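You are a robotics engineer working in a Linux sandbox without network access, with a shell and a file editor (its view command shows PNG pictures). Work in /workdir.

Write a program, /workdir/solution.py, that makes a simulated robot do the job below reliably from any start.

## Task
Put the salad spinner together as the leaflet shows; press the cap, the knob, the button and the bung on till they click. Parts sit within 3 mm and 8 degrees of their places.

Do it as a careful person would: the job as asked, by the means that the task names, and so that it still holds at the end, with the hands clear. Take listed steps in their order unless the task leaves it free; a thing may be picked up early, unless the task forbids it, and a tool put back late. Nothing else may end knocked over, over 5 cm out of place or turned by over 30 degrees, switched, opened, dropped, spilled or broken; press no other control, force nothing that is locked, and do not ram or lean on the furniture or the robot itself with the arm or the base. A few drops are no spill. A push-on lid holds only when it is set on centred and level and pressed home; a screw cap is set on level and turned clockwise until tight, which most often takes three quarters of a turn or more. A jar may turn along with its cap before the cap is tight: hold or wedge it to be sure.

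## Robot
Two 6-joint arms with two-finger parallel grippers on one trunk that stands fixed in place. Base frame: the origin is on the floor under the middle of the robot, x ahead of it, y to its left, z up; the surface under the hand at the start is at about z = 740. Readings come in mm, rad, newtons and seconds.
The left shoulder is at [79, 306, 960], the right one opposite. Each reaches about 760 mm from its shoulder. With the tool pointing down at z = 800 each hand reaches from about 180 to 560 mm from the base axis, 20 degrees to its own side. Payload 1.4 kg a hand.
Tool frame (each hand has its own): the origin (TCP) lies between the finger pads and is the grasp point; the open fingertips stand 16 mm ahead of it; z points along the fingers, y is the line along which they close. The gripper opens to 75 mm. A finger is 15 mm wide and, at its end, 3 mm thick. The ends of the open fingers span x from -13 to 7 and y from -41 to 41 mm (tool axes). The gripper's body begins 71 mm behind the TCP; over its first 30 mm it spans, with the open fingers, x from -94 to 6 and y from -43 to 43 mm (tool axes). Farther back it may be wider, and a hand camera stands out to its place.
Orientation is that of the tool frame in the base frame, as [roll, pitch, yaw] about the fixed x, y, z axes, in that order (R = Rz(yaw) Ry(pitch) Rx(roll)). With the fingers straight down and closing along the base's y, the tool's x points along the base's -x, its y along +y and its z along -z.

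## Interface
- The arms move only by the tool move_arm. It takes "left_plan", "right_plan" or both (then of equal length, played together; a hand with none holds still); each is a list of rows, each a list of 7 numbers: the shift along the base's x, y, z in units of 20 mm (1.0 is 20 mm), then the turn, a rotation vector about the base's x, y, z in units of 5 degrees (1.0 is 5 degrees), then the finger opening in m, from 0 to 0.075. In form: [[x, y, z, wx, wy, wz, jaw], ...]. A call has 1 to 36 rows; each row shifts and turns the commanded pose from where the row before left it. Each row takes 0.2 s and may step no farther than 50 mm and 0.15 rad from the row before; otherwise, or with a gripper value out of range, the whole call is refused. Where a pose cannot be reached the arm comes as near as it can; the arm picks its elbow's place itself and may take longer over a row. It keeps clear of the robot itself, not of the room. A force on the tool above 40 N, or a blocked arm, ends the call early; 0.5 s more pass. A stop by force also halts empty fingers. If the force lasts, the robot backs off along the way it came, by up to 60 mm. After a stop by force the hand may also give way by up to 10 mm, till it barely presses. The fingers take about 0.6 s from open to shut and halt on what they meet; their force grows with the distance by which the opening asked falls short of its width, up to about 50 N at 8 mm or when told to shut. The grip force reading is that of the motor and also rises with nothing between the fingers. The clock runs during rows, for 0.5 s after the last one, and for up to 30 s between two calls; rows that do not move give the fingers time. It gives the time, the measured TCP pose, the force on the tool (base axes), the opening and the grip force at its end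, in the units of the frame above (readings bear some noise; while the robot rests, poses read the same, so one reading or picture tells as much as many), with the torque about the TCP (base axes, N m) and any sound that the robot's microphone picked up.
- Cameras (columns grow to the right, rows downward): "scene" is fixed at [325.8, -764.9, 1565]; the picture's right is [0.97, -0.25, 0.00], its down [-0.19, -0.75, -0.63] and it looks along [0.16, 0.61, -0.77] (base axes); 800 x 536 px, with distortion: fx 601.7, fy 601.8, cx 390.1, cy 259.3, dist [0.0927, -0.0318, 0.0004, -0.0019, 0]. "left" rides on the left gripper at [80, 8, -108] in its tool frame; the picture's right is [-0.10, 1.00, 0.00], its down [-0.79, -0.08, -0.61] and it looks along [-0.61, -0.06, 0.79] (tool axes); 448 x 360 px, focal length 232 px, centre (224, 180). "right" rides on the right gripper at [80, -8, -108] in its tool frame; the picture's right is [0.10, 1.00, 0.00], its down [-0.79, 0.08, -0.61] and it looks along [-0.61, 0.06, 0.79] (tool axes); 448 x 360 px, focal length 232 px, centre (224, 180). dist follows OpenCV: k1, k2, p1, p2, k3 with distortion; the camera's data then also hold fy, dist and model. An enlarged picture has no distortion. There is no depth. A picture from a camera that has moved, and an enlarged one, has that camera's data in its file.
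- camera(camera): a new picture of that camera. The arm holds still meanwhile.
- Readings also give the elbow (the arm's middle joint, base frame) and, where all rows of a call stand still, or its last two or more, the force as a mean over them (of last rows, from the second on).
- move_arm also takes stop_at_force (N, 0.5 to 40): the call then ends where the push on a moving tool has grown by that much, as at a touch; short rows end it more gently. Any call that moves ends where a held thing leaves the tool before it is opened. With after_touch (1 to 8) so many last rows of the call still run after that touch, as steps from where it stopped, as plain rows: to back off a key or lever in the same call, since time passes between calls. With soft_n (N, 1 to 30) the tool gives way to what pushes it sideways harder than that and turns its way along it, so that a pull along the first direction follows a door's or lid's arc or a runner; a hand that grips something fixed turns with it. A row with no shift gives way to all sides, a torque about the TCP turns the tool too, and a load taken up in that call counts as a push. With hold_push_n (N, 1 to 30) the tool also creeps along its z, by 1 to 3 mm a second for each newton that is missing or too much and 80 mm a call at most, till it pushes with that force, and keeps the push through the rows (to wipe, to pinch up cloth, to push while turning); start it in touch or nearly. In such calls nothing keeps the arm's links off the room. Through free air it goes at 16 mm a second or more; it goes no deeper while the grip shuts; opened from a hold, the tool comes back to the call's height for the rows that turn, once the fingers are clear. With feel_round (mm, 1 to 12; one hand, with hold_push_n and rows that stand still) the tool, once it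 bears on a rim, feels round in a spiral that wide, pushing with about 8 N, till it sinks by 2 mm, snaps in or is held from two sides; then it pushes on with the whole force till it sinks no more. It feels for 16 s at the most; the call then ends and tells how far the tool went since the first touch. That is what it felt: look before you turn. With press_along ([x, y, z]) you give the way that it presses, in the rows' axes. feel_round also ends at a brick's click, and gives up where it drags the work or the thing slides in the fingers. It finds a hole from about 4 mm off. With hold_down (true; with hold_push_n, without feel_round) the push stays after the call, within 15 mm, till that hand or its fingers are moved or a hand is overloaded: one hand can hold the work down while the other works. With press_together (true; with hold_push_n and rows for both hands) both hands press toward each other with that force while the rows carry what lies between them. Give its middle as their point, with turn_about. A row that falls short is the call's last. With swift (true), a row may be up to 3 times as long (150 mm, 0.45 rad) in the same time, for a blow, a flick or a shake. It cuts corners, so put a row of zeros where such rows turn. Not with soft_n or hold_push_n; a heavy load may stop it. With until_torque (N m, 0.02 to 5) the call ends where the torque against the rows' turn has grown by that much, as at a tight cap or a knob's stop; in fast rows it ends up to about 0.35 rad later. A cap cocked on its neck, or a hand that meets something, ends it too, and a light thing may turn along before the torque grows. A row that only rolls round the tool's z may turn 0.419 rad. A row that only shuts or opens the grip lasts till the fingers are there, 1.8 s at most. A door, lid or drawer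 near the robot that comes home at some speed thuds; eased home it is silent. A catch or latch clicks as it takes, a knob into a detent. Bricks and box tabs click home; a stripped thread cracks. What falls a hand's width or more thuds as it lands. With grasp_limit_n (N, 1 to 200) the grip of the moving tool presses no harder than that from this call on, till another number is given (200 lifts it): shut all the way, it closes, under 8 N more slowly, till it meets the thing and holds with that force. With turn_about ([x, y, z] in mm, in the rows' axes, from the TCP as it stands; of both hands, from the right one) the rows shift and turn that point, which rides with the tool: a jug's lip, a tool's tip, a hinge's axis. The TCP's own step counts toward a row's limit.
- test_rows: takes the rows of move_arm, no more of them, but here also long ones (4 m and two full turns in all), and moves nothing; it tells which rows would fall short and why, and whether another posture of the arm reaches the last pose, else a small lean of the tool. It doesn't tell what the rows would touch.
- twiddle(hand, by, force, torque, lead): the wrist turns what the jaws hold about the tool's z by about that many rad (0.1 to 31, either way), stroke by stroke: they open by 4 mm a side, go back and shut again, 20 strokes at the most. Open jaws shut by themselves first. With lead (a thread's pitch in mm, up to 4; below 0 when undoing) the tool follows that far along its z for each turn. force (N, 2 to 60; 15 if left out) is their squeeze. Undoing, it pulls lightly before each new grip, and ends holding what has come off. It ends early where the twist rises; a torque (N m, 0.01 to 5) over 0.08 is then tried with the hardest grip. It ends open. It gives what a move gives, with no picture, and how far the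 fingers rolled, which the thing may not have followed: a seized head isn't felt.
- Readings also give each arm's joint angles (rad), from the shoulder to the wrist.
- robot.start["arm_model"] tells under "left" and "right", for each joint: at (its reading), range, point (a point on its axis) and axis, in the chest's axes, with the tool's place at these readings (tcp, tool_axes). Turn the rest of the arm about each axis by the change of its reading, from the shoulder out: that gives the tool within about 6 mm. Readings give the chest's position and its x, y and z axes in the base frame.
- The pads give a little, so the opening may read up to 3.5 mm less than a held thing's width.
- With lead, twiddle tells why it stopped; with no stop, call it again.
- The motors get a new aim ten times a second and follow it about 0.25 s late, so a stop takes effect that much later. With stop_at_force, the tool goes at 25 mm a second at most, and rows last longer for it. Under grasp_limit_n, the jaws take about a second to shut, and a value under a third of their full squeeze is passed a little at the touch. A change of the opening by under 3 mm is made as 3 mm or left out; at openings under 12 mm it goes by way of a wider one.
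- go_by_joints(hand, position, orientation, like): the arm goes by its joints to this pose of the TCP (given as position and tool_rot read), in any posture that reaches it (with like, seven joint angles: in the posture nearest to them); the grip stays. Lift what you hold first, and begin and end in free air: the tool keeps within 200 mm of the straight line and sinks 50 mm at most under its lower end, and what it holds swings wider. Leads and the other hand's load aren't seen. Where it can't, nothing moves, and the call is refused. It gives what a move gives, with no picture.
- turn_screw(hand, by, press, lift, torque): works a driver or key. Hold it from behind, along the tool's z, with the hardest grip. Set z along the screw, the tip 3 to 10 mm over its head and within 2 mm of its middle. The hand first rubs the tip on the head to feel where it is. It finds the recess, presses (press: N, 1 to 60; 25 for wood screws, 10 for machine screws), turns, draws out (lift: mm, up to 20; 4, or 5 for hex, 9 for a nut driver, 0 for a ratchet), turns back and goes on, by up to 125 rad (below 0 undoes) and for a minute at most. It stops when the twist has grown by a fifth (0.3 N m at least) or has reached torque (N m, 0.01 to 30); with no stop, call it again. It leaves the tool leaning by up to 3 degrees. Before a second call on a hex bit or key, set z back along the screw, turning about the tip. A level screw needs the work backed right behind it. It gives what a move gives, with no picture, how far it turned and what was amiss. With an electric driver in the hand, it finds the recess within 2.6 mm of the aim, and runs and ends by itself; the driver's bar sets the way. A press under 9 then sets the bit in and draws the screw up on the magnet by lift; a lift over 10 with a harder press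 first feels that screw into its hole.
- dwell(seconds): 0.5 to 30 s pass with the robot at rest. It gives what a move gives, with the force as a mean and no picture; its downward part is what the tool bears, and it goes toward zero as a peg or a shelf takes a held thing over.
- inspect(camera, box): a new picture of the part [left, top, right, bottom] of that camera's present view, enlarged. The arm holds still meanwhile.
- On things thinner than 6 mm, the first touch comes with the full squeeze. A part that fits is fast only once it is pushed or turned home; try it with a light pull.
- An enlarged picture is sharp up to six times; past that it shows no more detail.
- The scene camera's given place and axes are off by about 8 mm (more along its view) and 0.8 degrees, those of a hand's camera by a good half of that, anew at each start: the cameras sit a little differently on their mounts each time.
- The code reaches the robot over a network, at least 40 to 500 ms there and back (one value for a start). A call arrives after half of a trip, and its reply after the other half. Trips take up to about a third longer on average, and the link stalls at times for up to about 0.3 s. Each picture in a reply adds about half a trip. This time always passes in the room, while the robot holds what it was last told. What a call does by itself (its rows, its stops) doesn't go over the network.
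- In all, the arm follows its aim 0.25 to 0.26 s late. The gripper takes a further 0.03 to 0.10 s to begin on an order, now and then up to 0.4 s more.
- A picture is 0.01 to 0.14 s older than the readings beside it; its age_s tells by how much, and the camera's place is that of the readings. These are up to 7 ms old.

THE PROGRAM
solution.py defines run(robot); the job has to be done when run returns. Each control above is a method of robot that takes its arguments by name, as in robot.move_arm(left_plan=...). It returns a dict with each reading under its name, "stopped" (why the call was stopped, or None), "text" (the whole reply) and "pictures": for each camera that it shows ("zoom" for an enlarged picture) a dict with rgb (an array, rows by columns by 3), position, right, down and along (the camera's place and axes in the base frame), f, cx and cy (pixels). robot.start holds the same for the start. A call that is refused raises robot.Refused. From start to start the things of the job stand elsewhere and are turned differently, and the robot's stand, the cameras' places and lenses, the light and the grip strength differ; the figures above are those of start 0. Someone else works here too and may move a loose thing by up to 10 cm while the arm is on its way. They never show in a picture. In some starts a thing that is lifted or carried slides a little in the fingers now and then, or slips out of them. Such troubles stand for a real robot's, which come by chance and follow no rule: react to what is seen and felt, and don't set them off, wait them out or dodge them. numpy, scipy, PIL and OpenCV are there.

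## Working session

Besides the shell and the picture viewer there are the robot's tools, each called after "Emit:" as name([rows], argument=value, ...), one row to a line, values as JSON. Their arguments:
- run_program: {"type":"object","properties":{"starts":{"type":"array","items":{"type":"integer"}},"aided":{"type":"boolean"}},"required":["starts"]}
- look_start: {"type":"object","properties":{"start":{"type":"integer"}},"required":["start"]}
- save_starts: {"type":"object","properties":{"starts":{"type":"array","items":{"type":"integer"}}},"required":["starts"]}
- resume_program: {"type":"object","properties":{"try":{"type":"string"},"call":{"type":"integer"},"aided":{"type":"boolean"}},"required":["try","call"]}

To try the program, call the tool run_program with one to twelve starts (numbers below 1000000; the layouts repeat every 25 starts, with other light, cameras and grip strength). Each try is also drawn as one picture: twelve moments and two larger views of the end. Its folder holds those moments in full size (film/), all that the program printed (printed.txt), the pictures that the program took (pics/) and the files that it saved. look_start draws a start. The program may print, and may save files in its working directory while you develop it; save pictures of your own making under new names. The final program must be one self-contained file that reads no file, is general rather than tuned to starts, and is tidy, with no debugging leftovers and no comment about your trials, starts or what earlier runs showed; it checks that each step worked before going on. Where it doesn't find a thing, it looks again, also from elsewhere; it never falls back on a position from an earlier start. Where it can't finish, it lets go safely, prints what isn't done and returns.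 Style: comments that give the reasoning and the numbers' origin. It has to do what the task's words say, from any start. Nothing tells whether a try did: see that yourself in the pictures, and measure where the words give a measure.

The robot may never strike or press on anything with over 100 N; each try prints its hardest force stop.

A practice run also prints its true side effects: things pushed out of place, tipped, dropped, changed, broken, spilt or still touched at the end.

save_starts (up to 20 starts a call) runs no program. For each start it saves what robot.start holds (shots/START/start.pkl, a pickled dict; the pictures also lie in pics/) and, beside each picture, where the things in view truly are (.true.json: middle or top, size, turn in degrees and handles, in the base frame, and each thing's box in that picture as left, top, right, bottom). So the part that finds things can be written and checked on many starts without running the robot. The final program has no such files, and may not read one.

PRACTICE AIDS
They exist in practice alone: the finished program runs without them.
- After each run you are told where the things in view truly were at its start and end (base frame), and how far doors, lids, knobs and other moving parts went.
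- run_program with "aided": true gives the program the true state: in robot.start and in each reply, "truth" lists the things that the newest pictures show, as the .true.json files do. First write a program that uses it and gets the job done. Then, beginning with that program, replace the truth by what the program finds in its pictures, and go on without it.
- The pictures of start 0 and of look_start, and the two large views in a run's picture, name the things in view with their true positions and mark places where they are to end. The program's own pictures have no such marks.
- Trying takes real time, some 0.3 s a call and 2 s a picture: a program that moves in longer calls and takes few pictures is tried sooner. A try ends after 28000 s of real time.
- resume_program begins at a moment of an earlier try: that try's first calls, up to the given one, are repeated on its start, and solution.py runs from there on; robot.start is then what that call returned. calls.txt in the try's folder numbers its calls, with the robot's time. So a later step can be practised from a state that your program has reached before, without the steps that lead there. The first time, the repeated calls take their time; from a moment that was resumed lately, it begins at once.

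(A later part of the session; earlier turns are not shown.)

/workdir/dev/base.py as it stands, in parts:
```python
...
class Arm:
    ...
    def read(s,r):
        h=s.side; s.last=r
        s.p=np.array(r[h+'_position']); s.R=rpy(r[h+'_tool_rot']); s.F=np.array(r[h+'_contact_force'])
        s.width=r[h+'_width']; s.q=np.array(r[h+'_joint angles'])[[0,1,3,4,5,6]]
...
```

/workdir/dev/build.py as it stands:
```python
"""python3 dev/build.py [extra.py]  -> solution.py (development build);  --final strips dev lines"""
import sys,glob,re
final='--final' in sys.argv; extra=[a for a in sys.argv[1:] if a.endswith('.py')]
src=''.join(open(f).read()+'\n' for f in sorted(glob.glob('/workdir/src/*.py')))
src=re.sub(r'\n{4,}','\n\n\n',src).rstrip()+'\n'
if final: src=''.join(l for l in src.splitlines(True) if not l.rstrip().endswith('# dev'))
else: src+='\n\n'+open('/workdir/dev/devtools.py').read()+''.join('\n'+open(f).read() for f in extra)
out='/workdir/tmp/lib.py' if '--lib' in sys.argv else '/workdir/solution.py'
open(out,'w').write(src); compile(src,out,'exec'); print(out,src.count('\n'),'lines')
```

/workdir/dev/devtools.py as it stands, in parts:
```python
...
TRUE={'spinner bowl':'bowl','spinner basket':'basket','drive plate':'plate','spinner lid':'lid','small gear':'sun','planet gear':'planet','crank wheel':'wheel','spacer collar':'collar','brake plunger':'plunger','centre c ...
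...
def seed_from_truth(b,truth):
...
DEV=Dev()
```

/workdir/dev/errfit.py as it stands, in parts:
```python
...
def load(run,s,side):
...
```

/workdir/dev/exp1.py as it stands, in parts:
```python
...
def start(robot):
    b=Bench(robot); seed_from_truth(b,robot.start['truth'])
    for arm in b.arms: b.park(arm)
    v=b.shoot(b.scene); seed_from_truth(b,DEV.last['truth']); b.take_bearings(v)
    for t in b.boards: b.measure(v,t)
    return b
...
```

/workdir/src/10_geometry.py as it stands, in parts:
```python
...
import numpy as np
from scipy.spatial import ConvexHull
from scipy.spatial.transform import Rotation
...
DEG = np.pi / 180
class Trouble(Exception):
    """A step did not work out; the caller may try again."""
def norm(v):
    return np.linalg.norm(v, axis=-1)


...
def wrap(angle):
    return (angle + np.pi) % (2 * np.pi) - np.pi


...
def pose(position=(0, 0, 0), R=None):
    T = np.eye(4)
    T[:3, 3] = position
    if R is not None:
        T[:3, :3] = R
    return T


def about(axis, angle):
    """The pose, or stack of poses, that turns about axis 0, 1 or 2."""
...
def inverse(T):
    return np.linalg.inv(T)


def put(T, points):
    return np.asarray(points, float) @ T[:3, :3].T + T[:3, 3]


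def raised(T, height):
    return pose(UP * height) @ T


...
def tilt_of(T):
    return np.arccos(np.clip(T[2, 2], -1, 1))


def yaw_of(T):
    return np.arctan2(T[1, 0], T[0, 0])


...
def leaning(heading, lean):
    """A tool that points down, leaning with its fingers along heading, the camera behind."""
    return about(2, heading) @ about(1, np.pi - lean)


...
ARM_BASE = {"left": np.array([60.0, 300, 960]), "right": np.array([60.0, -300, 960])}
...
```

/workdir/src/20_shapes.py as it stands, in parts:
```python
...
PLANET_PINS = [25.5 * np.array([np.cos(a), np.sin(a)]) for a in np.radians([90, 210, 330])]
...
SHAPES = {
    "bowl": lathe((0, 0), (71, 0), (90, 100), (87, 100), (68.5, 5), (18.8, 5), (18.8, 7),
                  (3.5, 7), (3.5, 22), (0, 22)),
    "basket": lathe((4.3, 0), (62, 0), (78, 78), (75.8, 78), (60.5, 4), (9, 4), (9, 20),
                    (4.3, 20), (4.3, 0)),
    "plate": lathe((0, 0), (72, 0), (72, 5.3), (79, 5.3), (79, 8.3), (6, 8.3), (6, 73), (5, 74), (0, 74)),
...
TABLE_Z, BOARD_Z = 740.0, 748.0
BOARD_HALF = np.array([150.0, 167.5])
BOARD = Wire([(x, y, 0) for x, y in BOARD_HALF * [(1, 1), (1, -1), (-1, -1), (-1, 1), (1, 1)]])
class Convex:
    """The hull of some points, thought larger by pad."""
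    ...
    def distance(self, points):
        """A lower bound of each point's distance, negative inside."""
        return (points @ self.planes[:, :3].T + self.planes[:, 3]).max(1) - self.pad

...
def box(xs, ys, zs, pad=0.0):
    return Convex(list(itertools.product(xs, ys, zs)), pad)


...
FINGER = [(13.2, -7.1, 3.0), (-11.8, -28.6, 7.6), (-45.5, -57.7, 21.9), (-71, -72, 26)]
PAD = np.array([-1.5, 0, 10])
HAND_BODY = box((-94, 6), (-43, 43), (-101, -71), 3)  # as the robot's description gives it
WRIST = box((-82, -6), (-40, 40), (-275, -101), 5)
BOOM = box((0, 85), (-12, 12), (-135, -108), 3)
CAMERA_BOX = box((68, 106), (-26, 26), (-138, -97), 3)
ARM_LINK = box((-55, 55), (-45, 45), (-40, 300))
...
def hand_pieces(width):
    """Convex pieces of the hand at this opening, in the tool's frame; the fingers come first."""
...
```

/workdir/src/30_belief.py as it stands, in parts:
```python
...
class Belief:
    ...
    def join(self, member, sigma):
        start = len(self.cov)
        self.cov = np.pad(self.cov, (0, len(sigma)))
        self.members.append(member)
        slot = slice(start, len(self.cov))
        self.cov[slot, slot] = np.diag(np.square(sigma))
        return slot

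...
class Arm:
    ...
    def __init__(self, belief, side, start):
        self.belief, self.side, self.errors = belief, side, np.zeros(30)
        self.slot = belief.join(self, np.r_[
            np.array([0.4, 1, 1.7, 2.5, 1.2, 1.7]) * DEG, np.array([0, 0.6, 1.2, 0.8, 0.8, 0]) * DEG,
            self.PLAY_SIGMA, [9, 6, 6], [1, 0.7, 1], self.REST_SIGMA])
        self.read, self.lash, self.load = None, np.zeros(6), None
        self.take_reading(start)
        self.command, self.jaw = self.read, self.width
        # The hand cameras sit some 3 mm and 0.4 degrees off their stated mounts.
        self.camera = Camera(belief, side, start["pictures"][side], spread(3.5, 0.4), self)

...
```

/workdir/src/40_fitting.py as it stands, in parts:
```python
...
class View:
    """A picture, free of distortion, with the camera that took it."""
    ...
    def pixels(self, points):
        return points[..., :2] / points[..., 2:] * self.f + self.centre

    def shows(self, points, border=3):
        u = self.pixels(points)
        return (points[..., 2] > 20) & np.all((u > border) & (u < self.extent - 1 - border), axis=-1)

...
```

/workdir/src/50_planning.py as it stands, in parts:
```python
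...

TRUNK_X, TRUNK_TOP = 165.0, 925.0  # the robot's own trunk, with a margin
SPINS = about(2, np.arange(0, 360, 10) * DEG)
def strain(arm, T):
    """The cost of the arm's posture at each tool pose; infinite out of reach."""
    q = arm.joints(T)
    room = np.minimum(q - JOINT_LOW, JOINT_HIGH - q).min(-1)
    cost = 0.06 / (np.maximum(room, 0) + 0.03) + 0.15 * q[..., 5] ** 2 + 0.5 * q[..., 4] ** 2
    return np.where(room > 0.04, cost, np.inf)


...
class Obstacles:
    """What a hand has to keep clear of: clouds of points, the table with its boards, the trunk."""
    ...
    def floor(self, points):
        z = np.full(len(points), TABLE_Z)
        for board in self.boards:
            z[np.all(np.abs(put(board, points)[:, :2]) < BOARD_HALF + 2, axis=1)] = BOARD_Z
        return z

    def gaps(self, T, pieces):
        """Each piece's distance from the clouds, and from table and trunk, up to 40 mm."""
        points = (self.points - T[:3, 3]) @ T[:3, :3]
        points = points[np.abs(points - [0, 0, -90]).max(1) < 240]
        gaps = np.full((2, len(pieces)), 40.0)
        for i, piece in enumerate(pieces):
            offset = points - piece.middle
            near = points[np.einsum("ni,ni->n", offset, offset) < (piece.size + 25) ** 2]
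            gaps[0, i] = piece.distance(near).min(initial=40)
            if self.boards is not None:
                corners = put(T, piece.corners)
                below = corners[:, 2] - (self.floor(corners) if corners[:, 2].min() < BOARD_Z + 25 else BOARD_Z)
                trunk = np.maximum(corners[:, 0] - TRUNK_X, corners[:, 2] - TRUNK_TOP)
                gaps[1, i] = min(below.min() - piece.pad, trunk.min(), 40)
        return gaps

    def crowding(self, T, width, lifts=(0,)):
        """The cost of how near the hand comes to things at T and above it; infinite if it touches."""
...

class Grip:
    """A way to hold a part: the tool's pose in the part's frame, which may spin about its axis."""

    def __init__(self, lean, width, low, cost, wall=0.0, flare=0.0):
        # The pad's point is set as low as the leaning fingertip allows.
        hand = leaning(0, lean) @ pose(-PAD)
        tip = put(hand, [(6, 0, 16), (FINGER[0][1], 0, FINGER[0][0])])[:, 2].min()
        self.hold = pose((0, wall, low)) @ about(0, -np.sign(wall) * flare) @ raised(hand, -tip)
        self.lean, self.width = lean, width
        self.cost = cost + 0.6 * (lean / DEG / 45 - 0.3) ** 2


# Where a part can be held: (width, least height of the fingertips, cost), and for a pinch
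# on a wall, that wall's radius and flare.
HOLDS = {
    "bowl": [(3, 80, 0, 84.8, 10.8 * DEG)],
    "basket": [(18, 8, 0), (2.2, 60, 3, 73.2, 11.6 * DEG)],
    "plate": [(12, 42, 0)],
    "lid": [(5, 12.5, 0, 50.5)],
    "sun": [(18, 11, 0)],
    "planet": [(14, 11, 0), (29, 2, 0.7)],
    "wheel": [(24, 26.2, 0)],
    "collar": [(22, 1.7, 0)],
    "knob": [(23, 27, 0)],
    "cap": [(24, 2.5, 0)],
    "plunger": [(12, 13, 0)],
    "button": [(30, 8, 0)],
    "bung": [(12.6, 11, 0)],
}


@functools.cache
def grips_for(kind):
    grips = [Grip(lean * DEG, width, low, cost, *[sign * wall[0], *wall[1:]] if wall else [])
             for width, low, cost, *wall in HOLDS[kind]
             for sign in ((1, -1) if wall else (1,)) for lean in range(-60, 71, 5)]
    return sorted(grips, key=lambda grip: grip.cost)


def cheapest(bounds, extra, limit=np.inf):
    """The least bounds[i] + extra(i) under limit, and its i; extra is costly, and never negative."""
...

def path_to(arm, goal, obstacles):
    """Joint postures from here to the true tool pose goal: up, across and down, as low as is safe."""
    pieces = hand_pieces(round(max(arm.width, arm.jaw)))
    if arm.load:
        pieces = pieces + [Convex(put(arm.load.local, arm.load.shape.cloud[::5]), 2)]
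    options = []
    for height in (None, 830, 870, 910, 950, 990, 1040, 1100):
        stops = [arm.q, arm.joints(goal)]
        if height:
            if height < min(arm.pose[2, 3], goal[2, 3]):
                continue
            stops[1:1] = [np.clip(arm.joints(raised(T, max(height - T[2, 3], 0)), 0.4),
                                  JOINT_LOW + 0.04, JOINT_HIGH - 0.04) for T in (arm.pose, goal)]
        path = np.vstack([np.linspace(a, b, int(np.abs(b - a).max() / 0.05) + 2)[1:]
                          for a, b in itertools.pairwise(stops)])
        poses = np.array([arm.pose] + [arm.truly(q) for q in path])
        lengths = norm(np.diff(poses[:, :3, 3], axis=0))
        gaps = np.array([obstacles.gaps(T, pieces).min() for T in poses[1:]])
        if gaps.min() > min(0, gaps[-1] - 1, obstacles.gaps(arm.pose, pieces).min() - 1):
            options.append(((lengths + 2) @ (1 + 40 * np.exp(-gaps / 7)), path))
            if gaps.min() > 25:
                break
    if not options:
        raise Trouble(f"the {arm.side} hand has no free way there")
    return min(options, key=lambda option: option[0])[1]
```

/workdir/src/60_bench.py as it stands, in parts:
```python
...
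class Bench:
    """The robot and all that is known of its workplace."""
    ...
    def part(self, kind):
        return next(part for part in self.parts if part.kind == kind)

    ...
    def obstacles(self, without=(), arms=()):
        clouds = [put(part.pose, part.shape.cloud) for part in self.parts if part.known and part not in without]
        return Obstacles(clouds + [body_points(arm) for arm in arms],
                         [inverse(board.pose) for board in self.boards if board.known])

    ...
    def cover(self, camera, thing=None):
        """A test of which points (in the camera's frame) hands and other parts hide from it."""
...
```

View /workdir/tmp/m.png

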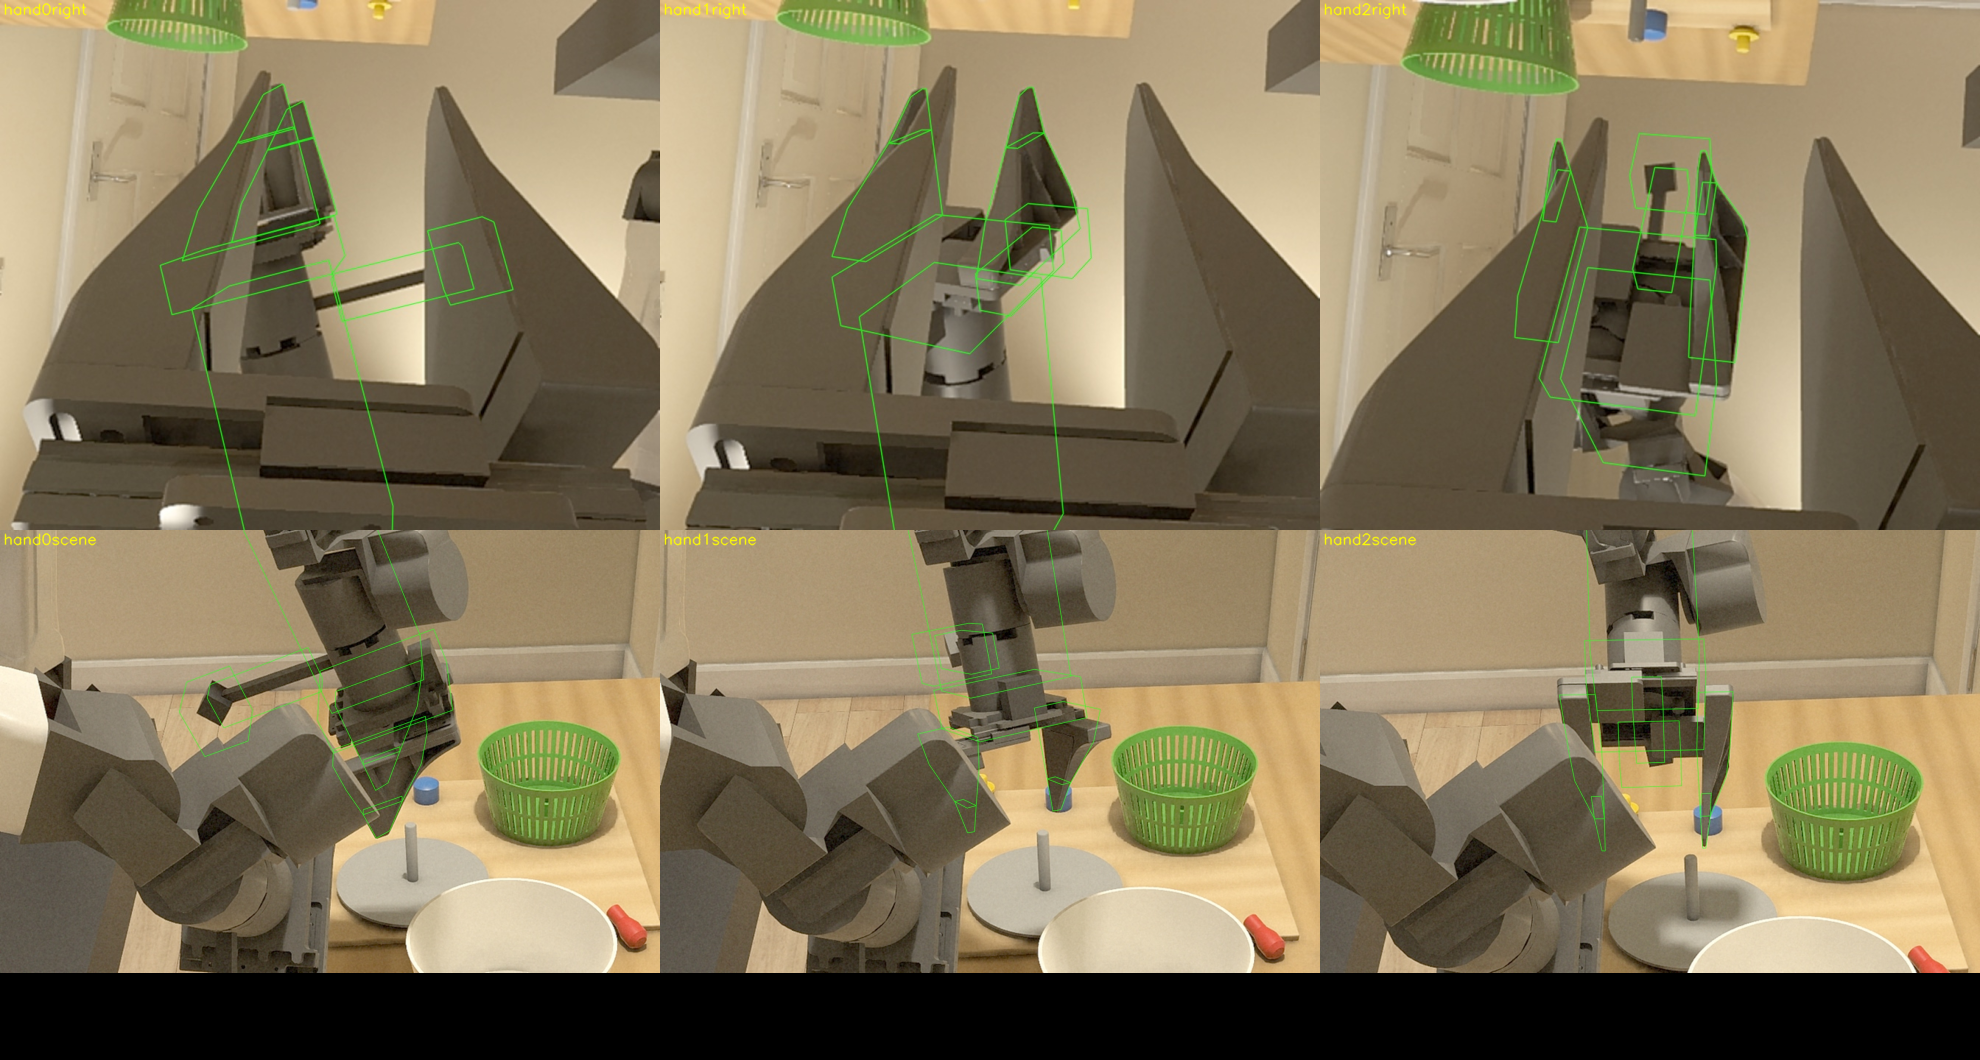

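View /workdir/tmp/m2.png

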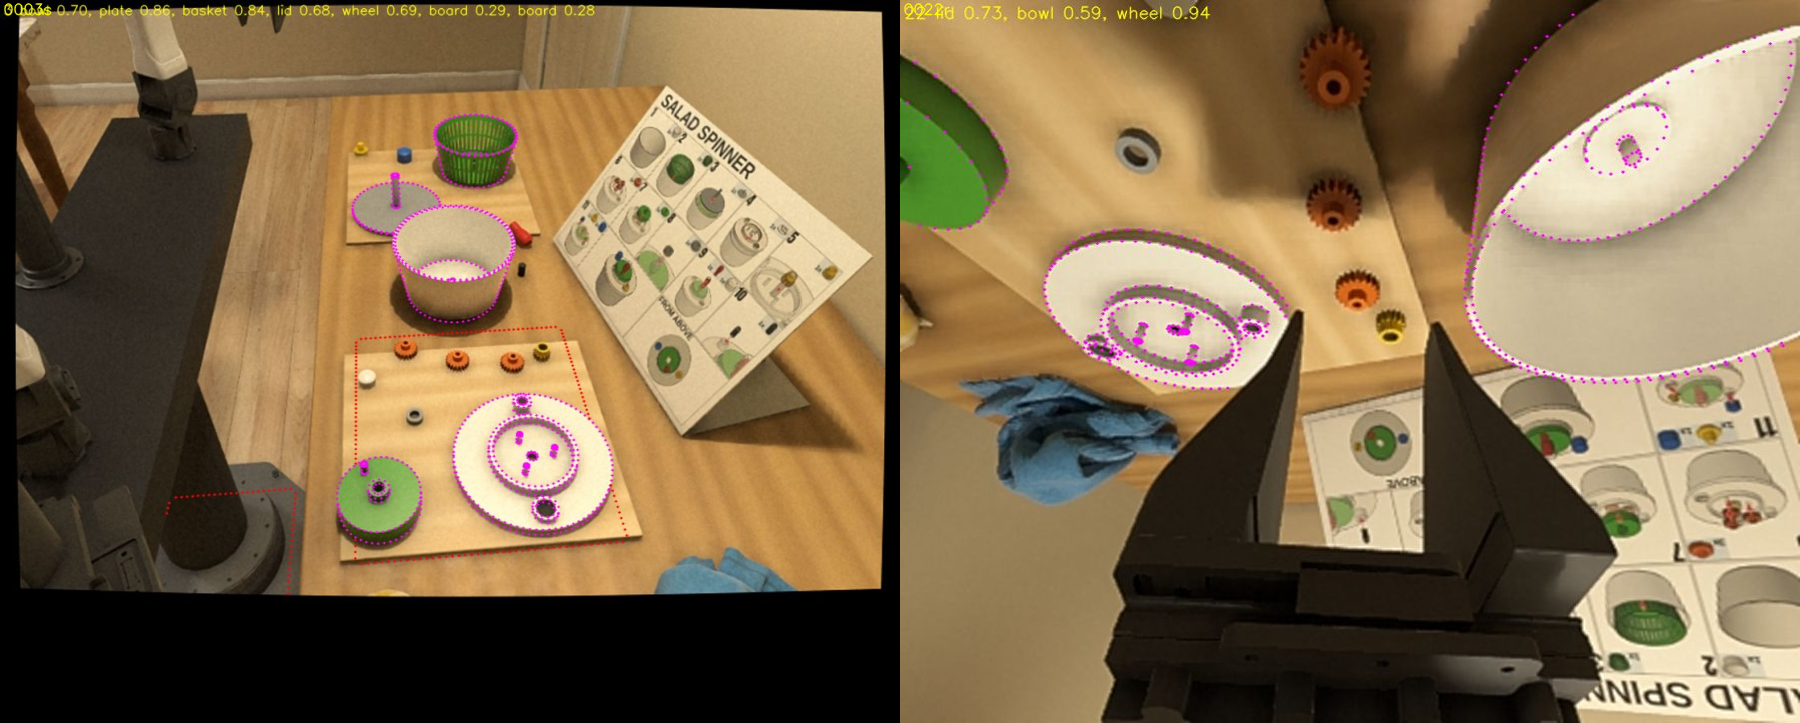

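```bash
cd /workdir && python3 - <<'E'
s=open('src/20_shapes.py').read()
s=s.replace("BOARD_HALF = np.array([150.0, 167.5])","BOARD_HALF = np.array([167.5, 150.0])")
s=s.replace('''WRIST = box((-82, -6), (-40, 40), (-275, -101), 5)
BOOM = box((0, 85), (-12, 12), (-135, -108), 3)
CAMERA_BOX = box((68, 106), (-26, 26), (-138, -97), 3)''','''WRIST = Convex([(x, y, z) for z, r in ((-101, 32), (-190, 62), (-275, 62))
                for x in (-44 - r, -44 + r) for y in (-r, r)], 3)
BOOM = box((-15, 80), (-12, 12), (-126, -112), 3)
CAMERA_BOX = box((72, 101), (-19, 19), (-131, -102), 3)''')
open('src/20_shapes.py','w').write(s)
s=open('src/50_planning.py').read()
s=s.replace("TRUNK_X, TRUNK_TOP = 165.0, 925.0  # the robot's own trunk, with a margin","TRUNK_X, TRUNK_TOP = 190.0, 975.0  # test_rows finds the robot's own trunk in the way short of these")
s=s.replace("trunk = np.maximum(corners[:, 0] - TRUNK_X, corners[:, 2] - TRUNK_TOP)","trunk = np.maximum(corners[:, 0] - np.interp(corners[:, 2], [800, 880], [TRUNK_X - 30, TRUNK_X]),\n                                   corners[:, 2] - TRUNK_TOP)")
i=s.index('class Grip:'); j=s.index('def path_to')
s=s[:i]+'''class Grip:
    """A way to hold a part: the tool's poses in the part's frame, one for each spin about its axis."""

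    def __init__(self, kind, hold, width, cost):
        self.kind, self.holds, self.width, self.cost = kind, SPINS @ hold, width, cost

    @functools.cached_property
    def free(self):
        """At which spins the opened hand stays clear of the part itself."""
        own, pieces = Obstacles([SHAPES[self.kind].cloud]), hand_pieces(round(self.width + 2 * LEAST_GAP))
        holds = self.holds if self.kind in LEAFLET_YAW else self.holds[:1]
        return np.resize([own.gaps(hold, pieces).min() > 0.4 for hold in holds], len(SPINS))


LEAST_GAP = 4.5  # between each opened finger and the part
LEAFLET_YAW = {"lid": -90 * DEG, "wheel": -140 * DEG}  # as seen "from above"; both spin freely
# Where a part can be held: (width, least height of the fingertips, cost), and for a pinch
# on a wall, that wall's radius and flare.
HOLDS = {
    "bowl": [(3, 80, 0, 84.8, 10.8 * DEG)],
    "basket": [(18, 8, 0), (2.2, 60, 3, 73.2, 11.6 * DEG)],
    "plate": [(12, 42, 0)],
    "lid": [(5, 12.5, 0, 50.5, 0)],
    "sun": [(18, 11, 0)],
    "planet": [(14, 11, 0), (29, 2, 0.7)],
    "wheel": [(24, 26.2, 0)],
    "collar": [(22, 1.7, 0)],
    "knob": [(23, 27, 0)],
    "cap": [(24, 2.5, 0)],
    "plunger": [(12, 13, 0)],
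    "button": [(30, 8, 0)],
    "bung": [(12.6, 11, 0)],
}


@functools.cache
def grips_for(kind):
    """The fingers close square to the part's axis and lean by any angle; a lying part can
    also be taken by its two ends."""
    shape, grips = SHAPES[kind], []
    small = shape.radius < 20
    leans = [*range(-60, 71, 5), *range(80, 131, 10), *range(-130, -60, 10)] if small else range(-30, 51, 5)
    for (width, low, cost, *wall), lean in itertools.product(HOLDS[kind], leans):
        hand = leaning(0, lean * DEG) @ pose(-PAD)
        # The pad's point is set as low as the leaning fingertip allows.
        hand = raised(hand, -put(hand, [(6, 0, 16), (FINGER[0][1], 0, FINGER[0][0])])[:, 2].min()
                      if abs(lean) <= 70 else 6)
        for radius, flare in (wall, np.negative(wall)) if wall else [(0, 0)]:
            grips.append(Grip(kind, pose((0, radius, low)) @ about(0, -flare) @ hand, width,
                              cost + 0.5 * min(lean / 45 - 0.3, 1.5, key=abs) ** 2))
    if small:
        grips.append(Grip(kind, pose(shape.middle) @ about(0, np.pi / 2) @ pose(-PAD), shape.height, 2))
    return grips


class Station:
    """A pose at which a part is picked up or set down, and what each grip costs there.

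    The hand has to be able to rise from it by `rise`, and may let go at any of `drops` above it."""

    def __init__(self, T, obstacles, rise=25, drops=(0,)):
        self.pose, self.obstacles, self.rise, self.drops = T, obstacles, rise, drops
        self.bound, self.cost = functools.cache(self.bound), functools.cache(self.cost)

    def bound(self, arm, grip):
        """The cost of the arm's posture alone, at each spin."""
        tools = self.pose @ grip.holds
        return strain(arm, np.array([tools, raised(tools, self.rise)])).max(0)

    def cost(self, arm, grip):
        """The whole cost at each spin, and the drop that it takes."""
        costs, drops = np.full(len(SPINS), np.inf), np.zeros(len(SPINS))
        for i in np.flatnonzero(np.isfinite(self.bound(arm, grip))):
            for drop in self.drops:
                cost = self.bound(arm, grip)[i] + 0.12 * drop
                if cost < costs[i]:
                    cost += self.obstacles.crowding(self.pose @ grip.holds[i], grip.width + 2 * LEAST_GAP,
                                                    np.linspace(drop, max(self.rise, drop), 3))
                    if cost < costs[i]:
                        costs[i], drops[i] = cost, drop
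        return costs, drops


class Carry:
    """The cheapest way for one hand to take a part from one station to another."""

    def __init__(self, arms, kind, source, target, limit=40.0, yaw=None):
        self.cost, self.arm, self.target = limit, None, target
        options = []
        for arm, grip in itertools.product(arms, grips_for(kind)):
            bound = grip.cost + source.bound(arm, grip).min()
            if bound < limit:
                options.append((bound + target.bound(arm, grip).min(), arm, grip))
        # A part whose yaw shows is turned as the leaflet has it, where that costs little.
        turns = yaw_of(target.pose) + (np.arange(len(SPINS)) - np.arange(len(SPINS))[:, None]) * 10 * DEG
        askew = 0 if yaw is None else 1.5 * np.minimum(np.abs(wrap(turns - yaw)), 2)
        for bound, arm, grip in sorted(options, key=lambda option: option[0]):
            if bound >= self.cost:
                break
            if not grip.free.any():
                continue
            taking = np.where(grip.free, grip.cost + source.cost(arm, grip)[0], np.inf)
            if taking.min() + target.bound(arm, grip).min() < self.cost:
                setting, drops = target.cost(arm, grip)
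                costs = taking[:, None] + setting + askew
                i, j = np.unravel_index(costs.argmin(), costs.shape)
                if costs[i, j] < self.cost:
                    self.cost, self.arm, self.grip, self.drop = costs[i, j], arm, grip, drops[j]
                    self.take, self.leave = grip.holds[i], grip.holds[j]

    def __bool__(self):
        return self.arm is not None


def free_spots(part, obstacles):
    """Level places on and between the boards where the part would stand clear of all else:
    rows of (x, y, z, the room left around it)."""
    corners = np.vstack([put(inverse(board), np.array(BOARD.lines)[:, 0]) for board in obstacles.boards])
    shape, spots = part.shape, []
    foot = norm(shape.cloud[shape.cloud[:, 2] < 9, :2]).max() if shape.radius > 20 else shape.size
    ring = (foot + 4) * SPINS[::3, :3, 0]
    area = Convex([(x, y, z) for x, y, _ in corners for z in (0, 2000)])  # surely all table
    others = cKDTree(obstacles.points)
    for x, y in itertools.product(*(np.arange(low, high, 15) for low, high in zip(corners.min(0)[:2], corners.max(0)))):
        levels = obstacles.floor(ring + (x, y, 0))
        if np.ptp(levels) == 0 and area.distance(ring + (x, y, 1000)).max() < 0.2 * foot:
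            room = others.query(shape.cloud[::9] + (x, y, levels[0]), distance_upper_bound=70)[0].min()
            spots.append((x, y, levels[0], min(room, 70)))
    return np.array([spot for spot in spots if spot[3] > 8]).reshape(-1, 4)


def rests_for(part, obstacles):
    """A few stations at which the part can be put by to change the grip or the hand."""
    spots, rests = free_spots(part, obstacles), []
    for wanted in (330, 0), (400, 0), (400, 200), (400, -200), (380, 380), (380, -380), (500, 100), (500, -100):
        if not len(spots):
            break
        x, y, z, _ = spots[np.argmin(norm(spots[:, :2] - wanted) - 2.5 * spots[:, 3])]
        spots = spots[norm(spots[:, :2] - (x, y)) > 40]
        rests.append(pose((x, y, z)))
        if part.shape.radius < 20 and tilt_of(part.pose) > 55 * DEG:  # it may as well lie, along an arm's reach
            for side, head in itertools.product(ARM_BASE, (1, -1)):
                way = np.arctan2(y - ARM_BASE[side][1], x - ARM_BASE[side][0])
                rests.append(pose((x, y, z + part.shape.radius)) @ about(2, way) @ about(1, head * np.pi / 2)
                             @ pose(-part.shape.middle))
    return [Station(T, obstacles) for T in rests]


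def plan_carry(arms, part, target, obstacles, yaw=None):
    """The first carry on the cheapest way to the target station: straight there, or by way of a rest."""
    source = Station(part.pose, obstacles)
    best = Carry(arms, part.kind, source, target, yaw=yaw)
    total, detour = best.cost, 6  # putting a part by is worth avoiding, but not at any price
    if total > detour + 5:
        for rest in rests_for(part, obstacles):
            first = Carry(arms, part.kind, source, rest, total - detour - 2)
            second = first and Carry(arms, part.kind, rest, target, total - detour - first.cost, yaw)
            if second:
                best, total = first, first.cost + second.cost + detour
    if not best:
        raise Trouble(f"no grip takes the {part.name} to its place")
    best.total = total  # dev
    return best


'''+s[j:]
open('src/50_planning.py','w').write(s)
s=open('src/10_geometry.py').read()
s=s.replace("from scipy.spatial import ConvexHull","from scipy.spatial import ConvexHull, cKDTree")
open('src/10_geometry.py','w').write(s)
E
cat > dev/plantest.py <<'E'
import sys,glob
exec(open('/workdir/tmp/lib.py').read()); DEV.quiet=True
STEPS=[("basket","bowl",(0,0,7),108,(0,4,8)),("plate","basket",(0,0,72.7),35,(0,)),("lid","bowl",(0,0,92),65,(0,)),("sun","lid",(0,0,11),60,(0,15,30))]+[("planet","lid",(*p,11),28,(0,4,8)) for p in PLANET_PINS]+[
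("wheel","lid",(0,0,11),60,(0,4)),("collar","wheel",(0,0,33),28,(0,4)),("cap","collar",(0,0,9),20,(0,)),("knob","wheel",(33,0,25),26,(0,)),("plunger","lid",(-73,0,-4),40,(18,)),("button","lid",(-73,0,12),25,(0,)),("bung","lid",(73,0,12),20,(0,))]
class R: pass
def setup(s,rng):
    r=R(); r.start=pickle.load(open(f'/workdir/shots/{s}/start.pkl','rb')); b=Bench(r); tr=[]
    for k in(s,s+25):
        for f in glob.glob(f'/workdir/shots/{k}/pics/*.true.json'): tr+=json.load(open(f))['things']
    seed_from_truth(b,tr)
    for t in tr:
        if t['tilt']>60 and t['name'] in TRUE:
            p=b.part(TRUE[t['name']]); c=np.array(t['centre'],float); c[2]=max(c[2],751.5); p.local=pose(c)@about(2,rng.uniform(0,6.3))@about(1,np.pi/2)@pose(-p.shape.middle)
    if not b.boards[1].known:
        B=b.boards[0].local; b.boards[1].local=pose((0,556*np.sign(b.part('bowl').pose[1,3]-B[1,3]),0))@B; b.boards[1].known=True
    return b
def lean_of(T): return np.degrees(np.arctan2(-T[2,0],-T[2,2]))
move=int(sys.argv[1])
for s in map(int,sys.argv[2:]):
    b=setup(s,np.random.default_rng(s)); t0=time.time(); out=[]; done=[]
    bowl=b.part('bowl')
    if move:
        sp=free_spots(bowl,b.obstacles([bowl])); sp=sp[sp[:,2]==740]
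        if len(sp):
            x,y,z,room=sp[np.argmin(norm(sp[:,:2]-(380,0))-2*np.minimum(sp[:,3],25))]; out.append(f'bowl {bowl.pose[:2,3]}->{x:.0f},{y:.0f} room{room:.0f};'); bowl.local=pose((x,y,z))
    for kind,par,off,rise,drops in STEPS:
        p=next((p for p in b.parts if p.kind==kind and p not in done)); done.append(p)
        seat=b.part(par).pose@pose(off)
        if not p.known: out.append(kind+'?'); p.local=seat; p.known=True; continue
        txt=kind
        for leg in range(3):
            ob=b.obstacles([p]); st=Station(seat,ob,rise,drops)
            try: c=plan_carry(b.arms,p,st,ob,LEAFLET_YAW.get(kind))
            except Trouble: txt+=' FAIL'; p.local=seat; break
            txt+=f' {c.arm.side[0].upper()}{lean_of(c.grip.holds[0]):.0f}'+(f'd{c.drop:.0f}' if c.drop else '')+f'({c.cost:.0f})'
            p.local=c.target.pose@c.leave@inverse(c.take)
            if c.target is st: break
            txt+='>'
        if kind in LEAFLET_YAW: txt+=f'y{yaw_of(p.pose)/DEG:.0f}'
        out.append(txt)
    print(s,f'{time.time()-t0:.0f}s',', '.join(out),flush=True)
E
python3 dev/build.py --lib; export OMP_NUM_THREADS=1 OPENBLAS_NUM_THREADS=1; (timeout 500 python3 dev/plantest.py 0 0 1 3 15 23 24 > tmp/a.txt 2>&1 & timeout 500 python3 dev/plantest.py 1 0 1 3 15 23 24 > tmp/b.txt 2>&1; wait); cat tmp/a.txt tmp/b.txt
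```

```text
/workdir/tmp/lib.py 1192 lines
0 17s basket L30d4(2), plate R35(0), lid R25(0)y-90, sun R30(1), planet R25(1), planet L40(1), planet R35(1), wheel R25(1)y-140, collar R25(1), cap R25(1), knob FAIL, plunger FAIL, button L25(1), bung R50(2)
1 18s basket L20(1), plate L25(0), lid R30(0)y-90, sun R35(1), planet R40(1), planet L40(1), planet R35(1), wheel R35(1)y-140, collar R35(2), cap L30(1), knob FAIL, plunger FAIL, button L20(1), bung L30(2)
3 11s basket L25(1), plate L30(0), lid R35(1)y-92, sun R40(1), planet R45(2), planet L35(1), planet R40(1), wheel R35(1)y-142, collar R35(2), cap L35(1), knob L-50(3), plunger L45d18(7), button L25(1), bung L40(2)
Traceback (most recent call last):
  File "/workdir/dev/plantest.py", line 20, in <module>
    b=setup(s,np.random.default_rng(s)); t0=time.time(); out=[]; done=[]
  File "/workdir/dev/plantest.py", line 12, in setup
    if t['tilt']>60 and t['name'] in TRUE:
       ~^^^^^^^^
KeyError: 'tilt'
0 27s bowl [508. -60.]->416,-23 room32;, basket L30d4(2), plate L20(0), lid R20(0)y-90, sun R30(1), planet R25(1), planet L35(1), planet R35(1), wheel R15(1)y-140, collar R20(1), cap R20(1), knob FAIL, plunger R45d18(5), button L20(0), bung L20(1)
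1 26s bowl [508.  40.]->416,32 room34;, basket L20(1), plate L20(0), lid R25(0)y-90, sun R35(1), planet R20(1), planet R10(1), planet R40(1), wheel R20(1)y-140, collar R20(1), cap R25(1), knob FAIL, plunger L35d18(4), button L20(0), bung L15(1)
3 26s bowl [543.  30.]->416,17 room27;, basket L20(1), plate L20(0), lid R25(0)y-90, sun R40(1), planet R20(1), planet R40(2), planet R40(1), wheel R20(0)y-140, collar R20(1), cap R20(1), knob L-40(4), plunger L45d18(5), button L20(0), bung L20(1)
Traceback (most recent call last):
  File "/workdir/dev/plantest.py", line 20, in <module>
    b=setup(s,np.random.default_rng(s)); t0=time.time(); out=[]; done=[]
  File "/workdir/dev/plantest.py", line 12, in setup
    if t['tilt']>60 and t['name'] in TRUE:
       ~^^^^^^^^
KeyError: 'tilt'
```

```bash
cd /workdir && sed -i "s/t\['tilt'\]>60/t.get('tilt',0)>60/" dev/plantest.py && cat > tmp/t.py <<'E'
import sys; sys.argv=['',0]
exec(open('/workdir/dev/plantest.py').read())
for s in (0,1):
    b=setup(s,np.random.default_rng(s)); b.part('bowl').local[0,3]=416; p=b.part('knob'); print(p.pose)
    ob=b.obstacles([p]); src=Station(p.pose,ob)
    for arm in b.arms:
        for g in grips_for('knob'):
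            bd=src.bound(arm,g)
            if np.isfinite(bd).any():
                c=src.cost(arm,g)[0]; i=np.argmin(np.where(np.isfinite(bd),-np.array([ob.gaps(p.pose@h,hand_pieces(round(g.width+9))).min() for h in g.holds]),99))
                print(arm.side,round(lean_of(g.holds[0])),g.width,g.free[0],np.isfinite(bd).sum(),c.min(),ob.gaps(p.pose@g.holds[i],hand_pieces(round(g.width+9))).round().ravel())
E
python3 tmp/t.py
```

```text
[[  0.     0.51   0.86 634.9 ]
 [ -0.     0.86  -0.51  67.45]
 [ -1.     0.     0.   754.  ]
 [  0.     0.     0.     1.  ]]
left 130 23 True 9 inf [40. 40. 40. 40. 40. 40. 40. 24. -0. 20.  2. 22. 40. 40. 40. 19.]
left -130 23 True 4 inf [ 40.  40.  40.  40.  40. -53.  37.  40.  22.  22. -18. -36. -40. -59.  -9.  -8.]
left -120 23 True 3 inf [ 40.  40.  40.  40.  35. -59.  40.  40.  -8. -29.  23.  23. -35. -29.  16.  16.]
right 100 23 True 4 inf [40. 37. 40. -7. 21.  2. 31. 23. 16. 30. -6.  4. 13. 31. 40. 33.]
right 110 23 True 5 inf [ 40.  40.  40.   8.  36. -14.  40.  40.  13.  30.  -5.   7.  25.  40.  40.  34.]
right 120 23 True 7 inf [40. 40. 40. 20. 40. -4. 40. 40.  9. 28. -5. 10. 26. 40. 40. 26.]
right 130 23 True 7 inf [ 40.  40.  40.  29.  40. -16.  40.  12.   9.  25.  -5.   8.  27.  40.  27.   6.]
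right -130 23 True 7 inf [ 40.  40.  40.  40.  22. -20.  40.  40.  -3.  -8.  14.  16. -23.  11.  40.  40.]
right -120 23 True 7 inf [ 40.  40.  40.  40.  40. -20.  40.  40.  -2.   3.  14.  20.  -6.  28.  40.  40.]
right -110 23 True 7 inf [ 40.  40.  40.  40.  40. -16.  40.  40.  -2.   7.  13.  25.  17.  40.  40.  40.]
right -100 23 True 7 inf [40. 40. 40. 40. 40. -5. 40. 40. -1. 12. 13. 29. 24. 40. 40. 40.]
right -90 23 True 6 inf [ 40.  29.  40.  40.  26. -16.  40.  40.  -4.  10.  18.  32.  22.  40.  40.  40.]
right -80 23 True 4 inf [40. 18. 40. 40. 15. -2. 40. 40. -6.  4. 24. 30. 13. 31. 40. 33.]
right -70 23 True 2 inf [40.  4. 40. 27.  2. -3. 40. 40. -6. -5. 26. 27. -4. 15. 29. 17.]
[[ -0.    -0.46  -0.89 659.79]
 [  0.    -0.89   0.46 148.8 ]
 [ -1.     0.     0.   754.  ]
 [  0.     0.     0.     1.  ]]
left -60 23 True 13 inf [40. 40. 40. 40. 40. 40. 40. 40. -0. 24.  2. 25. 40. 40. 40. 40.]
left -55 23 True 14 inf [40. 40. 40. 40. 40. 40. 40. 17. -0. 22.  2. 23. 40. 40. 40. 32.]
left -50 23 True 17 inf [40. 40. 40. 40. 40. 40. 40.  7. -0. 20.  2. 22. 40. 40. 40. 19.]
left -45 23 True 17 inf [40. 40. 40. 40. 40. 40. 13. -0. -1. 19.  1. 20. 40. 40. 29.  6.]
left -40 23 True 19 inf [40. 40. 40. 40. 40. 40.  7. -8. -1. 17.  1. 18. 40. 40. 17. -7.]
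left -35 23 True 20 inf [ 40.  40.  40.  40.  40.  39.  -1. -14.  -4.  12.   4.  20.  40.  40.   6. -17.]
left -30 23 True 20 inf [ 40.  40.  40.  40.  40.  27.  -9. -11.  -3.  10.   5.  18.  37.  40.  -7. -30.]
left -25 23 True 19 inf [ 40.  40.  40.  40.  40.   7. -10.  -2.  -3.   8.   5.  16.  30.  40. -19. -43.]
left -20 23 True 19 inf [ 40.  40.  40.  40.  15. -35.  -6.  -9.  18.  21. -16. -26. -30. -38. -20. -35.]
left -15 23 True 19 inf [ 40.  40.  40.  40.  14. -41.  -1.  -1.  18.  20. -17. -29. -33. -44. -24. -39.]
left -10 23 True 18 inf [ 40.  40.  40.  40.   3. -44.  -1.  -1. -17. -31.  26.  23. -35. -50. -28. -41.]
left -5 23 True 16 inf [ 40.  40.  40.  40.   5. -50.   1.   9. -18. -34.  26.  21. -38. -56. -32. -38.]
left 0 23 True 6 inf [ 40.  40.  40.  40.   5. -50.   2.  40. -18. -34.  24.  16. -38. -60. -48. -57.]
left 15 23 True 2 inf [ 40.  40.  40.  40.  16. -63.  -2. -15.  22.  13. -23. -50. -61. -72.  -2.  19.]
left 20 23 True 3 inf [ 40.  40.  40.  40.   9. -61.  -7. -15.  24.  15. -20. -42. -50. -63.  -4.   3.]
left 25 23 True 2 inf [ 40.  40.  40.  40.   9. -52.   6.  -5. -21. -44.  16.  11. -54. -59.   5.  24.]
left 30 23 True 3 inf [ 40.  40.  40.  40.   1. -47.   5.  -3. -20. -40.  17.  14. -51. -52.   9.  26.]
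left 35 23 True 4 inf [ 40.  40.  40.  40.  -4. -43.   9.   4. -19. -37.  18.  16. -47. -45.  20.  28.]
left 40 23 True 4 inf [ 40.  40.  40.  40.  -6. -37.  16.  11. -18. -34.  19.  19. -44. -39.  23.  29.]
left 45 23 True 2 inf [ 40.  40.  40.  40.  -6. -46.  21.  17. -17. -31.  19.  20. -40. -32.  26.  30.]
left 50 23 True 1 inf [ 40.  40.  40.  40.  -5. -62.  26.  24. -17. -32.  21.  22. -39. -43.  14.  15.]
left 55 23 True 1 inf [ 40.  40.  40.  40.   1. -59.  28.  40. -17. -31.  21.  22. -37. -32.  15.  16.]
left 60 23 True 2 inf [ 40.  40.  40.  40.   9. -54.  29.  40. -16. -29.  21.  23. -35. -29.  16.  16.]
left 65 23 True 2 inf [ 40.  40.  40.  40.  18. -50.  28.  40. -16. -27.  21.  23. -33. -26.  17.  15.]
left 70 23 True 1 inf [ 40.  40.  40.  40.  26. -58.  26.  34. -18. -32.  22.  22. -40. -51.  -1.  -8.]
left -70 23 True 7 inf [40. 40. 40. 40. 40. 40. 40. 40.  4. 28. -0. 23. 40. 40. 40. 40.]
right -60 23 True 4 inf [ 40.  40.  40.  10.  22. -53.  27.   4.  15.  27.  -6.   1.   7.  26.  25.   9.]
right -55 23 True 4 inf [ 40.  21.  40.  18.  21. -52.  11.  -9.  20.  32. -14. -17. -21. -24.   0. -10.]
right -50 23 True 4 inf [ 40.  25.  40.  24.  29. -49.   0. -16.  20.  31. -14. -17. -21. -26.  -2. -12.]
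right -45 23 True 4 inf [ 40.  31.  40.  31.  36. -50.  -6. -15.  20.  24. -14. -18. -22. -28.  -4. -15.]
right -40 23 True 3 inf [ 40.  39.  40.  37.  40. -50.  -6. -14.  18.  24. -15. -11. -14.  -8.  -3. -17.]
right -35 23 True 3 inf [ 40.  40.  40.  40.  36. -52.  -8. -14.  18.  23. -12. -13. -16. -13.  -7. -22.]
right 60 23 True 2 inf [ 40.  40.  40.  40.  10. -53.  27.  40. -14. -23.  19.  23. -29.  -6.  26.  31.]
right 65 23 True 3 inf [ 40.  40.  40.  40.  19. -50.  26.  40. -13. -13.  19.  24. -26.  -0.  28.  30.]
right 70 23 True 4 inf [ 40.  40.  40.  40.  26. -48.  27.  34. -15. -18.  21.  24. -32. -24.  18.  15.]
right 80 23 True 4 inf [ 40.  40.  40.  40.  31. -51.  36.  40.  -5.  -6.  19.  27.  -8.  14.  32.  27.]
right 90 23 True 4 inf [ 40.  23.  40.  40.  13. -48.  33.  40.  -5.   4.  17.  31.  14.  31.  40.  40.]
right 100 23 True 2 inf [ 40.   8.  40.  21.   4. -24.  20.  40. -10. -14.  21.  25. -18. -16.  18.   8.]
right -70 23 True 3 inf [ 40.  40.  40.  -4.  10. -46.  22.  18.  16.  29.  -6.   3.  11.  29.  36.  30.]
```

```bash
cd /workdir && cat > tmp/col.py <<'E'
exec(open('/workdir/tmp/lib.py').read()); DEV.quiet=True
import glob
class R: pass
pts={}; raw={}
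def feats(rgb):
    L=np.log(rgb.astype(np.float32)+10); return np.dstack([L[...,0]-L[...,1],L[...,1]-L[...,2],L[...,1]])
for s in range(40):
    r=R(); r.start=pickle.load(open(f'shots/{s}/start.pkl','rb')); b=Bench(r)
    for cam in (b.scene,b.arms[0].camera,b.arms[1].camera):
        pic=r.start['pictures'][cam.name]; F=feats(pic['rgb']); th=json.load(open(f'shots/{s}/pics/000_{cam.name}.true.json'))['things']
        v=View(cam,pic); g=np.array([(x,y,744) for x in range(340,680,10) for y in range(-400,450,10)],float); P=put(inverse(cam.pose),g); ok=v.shows(P,5)
        ok[ok]=~b.cover(cam)(P[ok]); u=v.pixels(P[ok]).astype(int); W=feats(v.rgb)[u[:,1],u[:,0]]; w=np.median(W,0)
        raw.setdefault(cam.name,[]).append(w)
        pts.setdefault('wood',[]).extend((W-w)[::25])
        for t in th:
            k=TRUE.get(t['name'],t['name'])
            if 'box' not in t or k=='board': continue
            x0,y0,x1,y1=t['box']
            if x0<2 or y0<2 or x1>F.shape[1]-2 or y1>F.shape[0]-2: continue
            if b.cover(cam)(put(inverse(cam.pose),np.array(t['centre'])+np.r_[np.eye(3),-np.eye(3)]*25)).any(): continue
            cx,cy,hw,hh=(x0+x1)/2,(y0+y1)/2,(x1-x0)/4,(y1-y0)/4
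            p=F[int(cy-hh):int(cy+hh)+1,int(cx-hw):int(cx+hw)+1].reshape(-1,3)-w
            pts.setdefault(k,[]).extend(p[np.random.randint(len(p),size=10)])
for k,v in raw.items(): print(k,np.mean(v,0),np.std(v,0))
cols=dict(wood=(90,120,150),bowl=(255,255,255),lid=(255,255,255),cap=(255,200,255),basket=(0,160,0),wheel=(120,255,120),plate=(160,160,160),collar=(200,200,100),sun=(0,170,170),bung=(0,255,255),planet=(0,120,255),knob=(0,0,255),button=(255,80,0),plunger=(200,0,200))
im=np.zeros((900,1800,3),np.uint8)
for k,v in pts.items():
    v=np.array(v); print(k.ljust(15),len(v),np.percentile(v,15,0),np.median(v,0),np.percentile(v,85,0))
    if k in cols:
        for a,c,l in v: cv2.circle(im,(int(450+a*300),int(450-c*250)),2,cols[k],-1); cv2.circle(im,(int(1350+c*250),int(350-l*200)),2,cols[k],-1)
cv2.imwrite('tmp/m.png',im)
E
python3 tmp/col.py
```

```text
scene [0.21 0.42 4.99] [0.03 0.04 0.12]
left [0.2  0.44 5.12] [0.04 0.03 0.11]
right [0.2  0.43 5.11] [0.03 0.03 0.12]
wood            9006 [-0.14 -0.24 -0.36] [0. 0. 0.] [0.08 0.12 0.19]
bowl            440 [-0.15 -0.27 -0.  ] [-0.13 -0.25  0.25] [-0.11 -0.21  0.39]
basket          640 [-0.75  0.37 -0.62] [-0.66  0.53 -0.2 ] [-0.39  0.82 -0.03]
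lid             300 [-0.14 -0.28 -0.08] [-0.13 -0.24  0.24] [-0.11 -0.21  0.35]
sun             730 [-0.02  0.38 -0.86] [ 0.08  0.94 -0.43] [0.17 1.57 0.1 ]
planet          2230 [ 0.31  0.06 -1.01] [ 0.43  0.33 -0.38] [ 0.62  0.83 -0.19]
wheel           450 [-0.74  0.33 -0.84] [-0.67  0.57 -0.17] [-0.54  0.66 -0.02]
collar          690 [-0.13 -0.28 -1.11] [-0.08 -0.19 -0.34] [-0.01 -0.08 -0.03]
plunger         480 [-0.1  -0.27 -1.95] [ 0.03 -0.06 -1.1 ] [ 0.19  0.27 -0.79]
cap             660 [-0.15 -0.29 -0.25] [-0.12 -0.24  0.27] [-0.08 -0.17  0.38]
knob            450 [ 0.41 -0.2  -1.14] [ 0.9  -0.08 -0.93] [ 1.03  0.02 -0.48]
plate           590 [-0.17 -0.34 -0.04] [-0.16 -0.3   0.03] [-0.14 -0.28  0.11]
button          600 [-0.68 -0.88 -0.63] [-0.53 -0.81 -0.38] [-0.35 -0.68 -0.15]
bung            630 [-0.04  0.22 -0.35] [0.02 0.8  0.05] [0.1  1.64 0.26]
checked napkin  30 [ 0.    0.07 -0.72] [ 0.05  0.36 -0.16] [ 0.1   0.78 -0.01]
```

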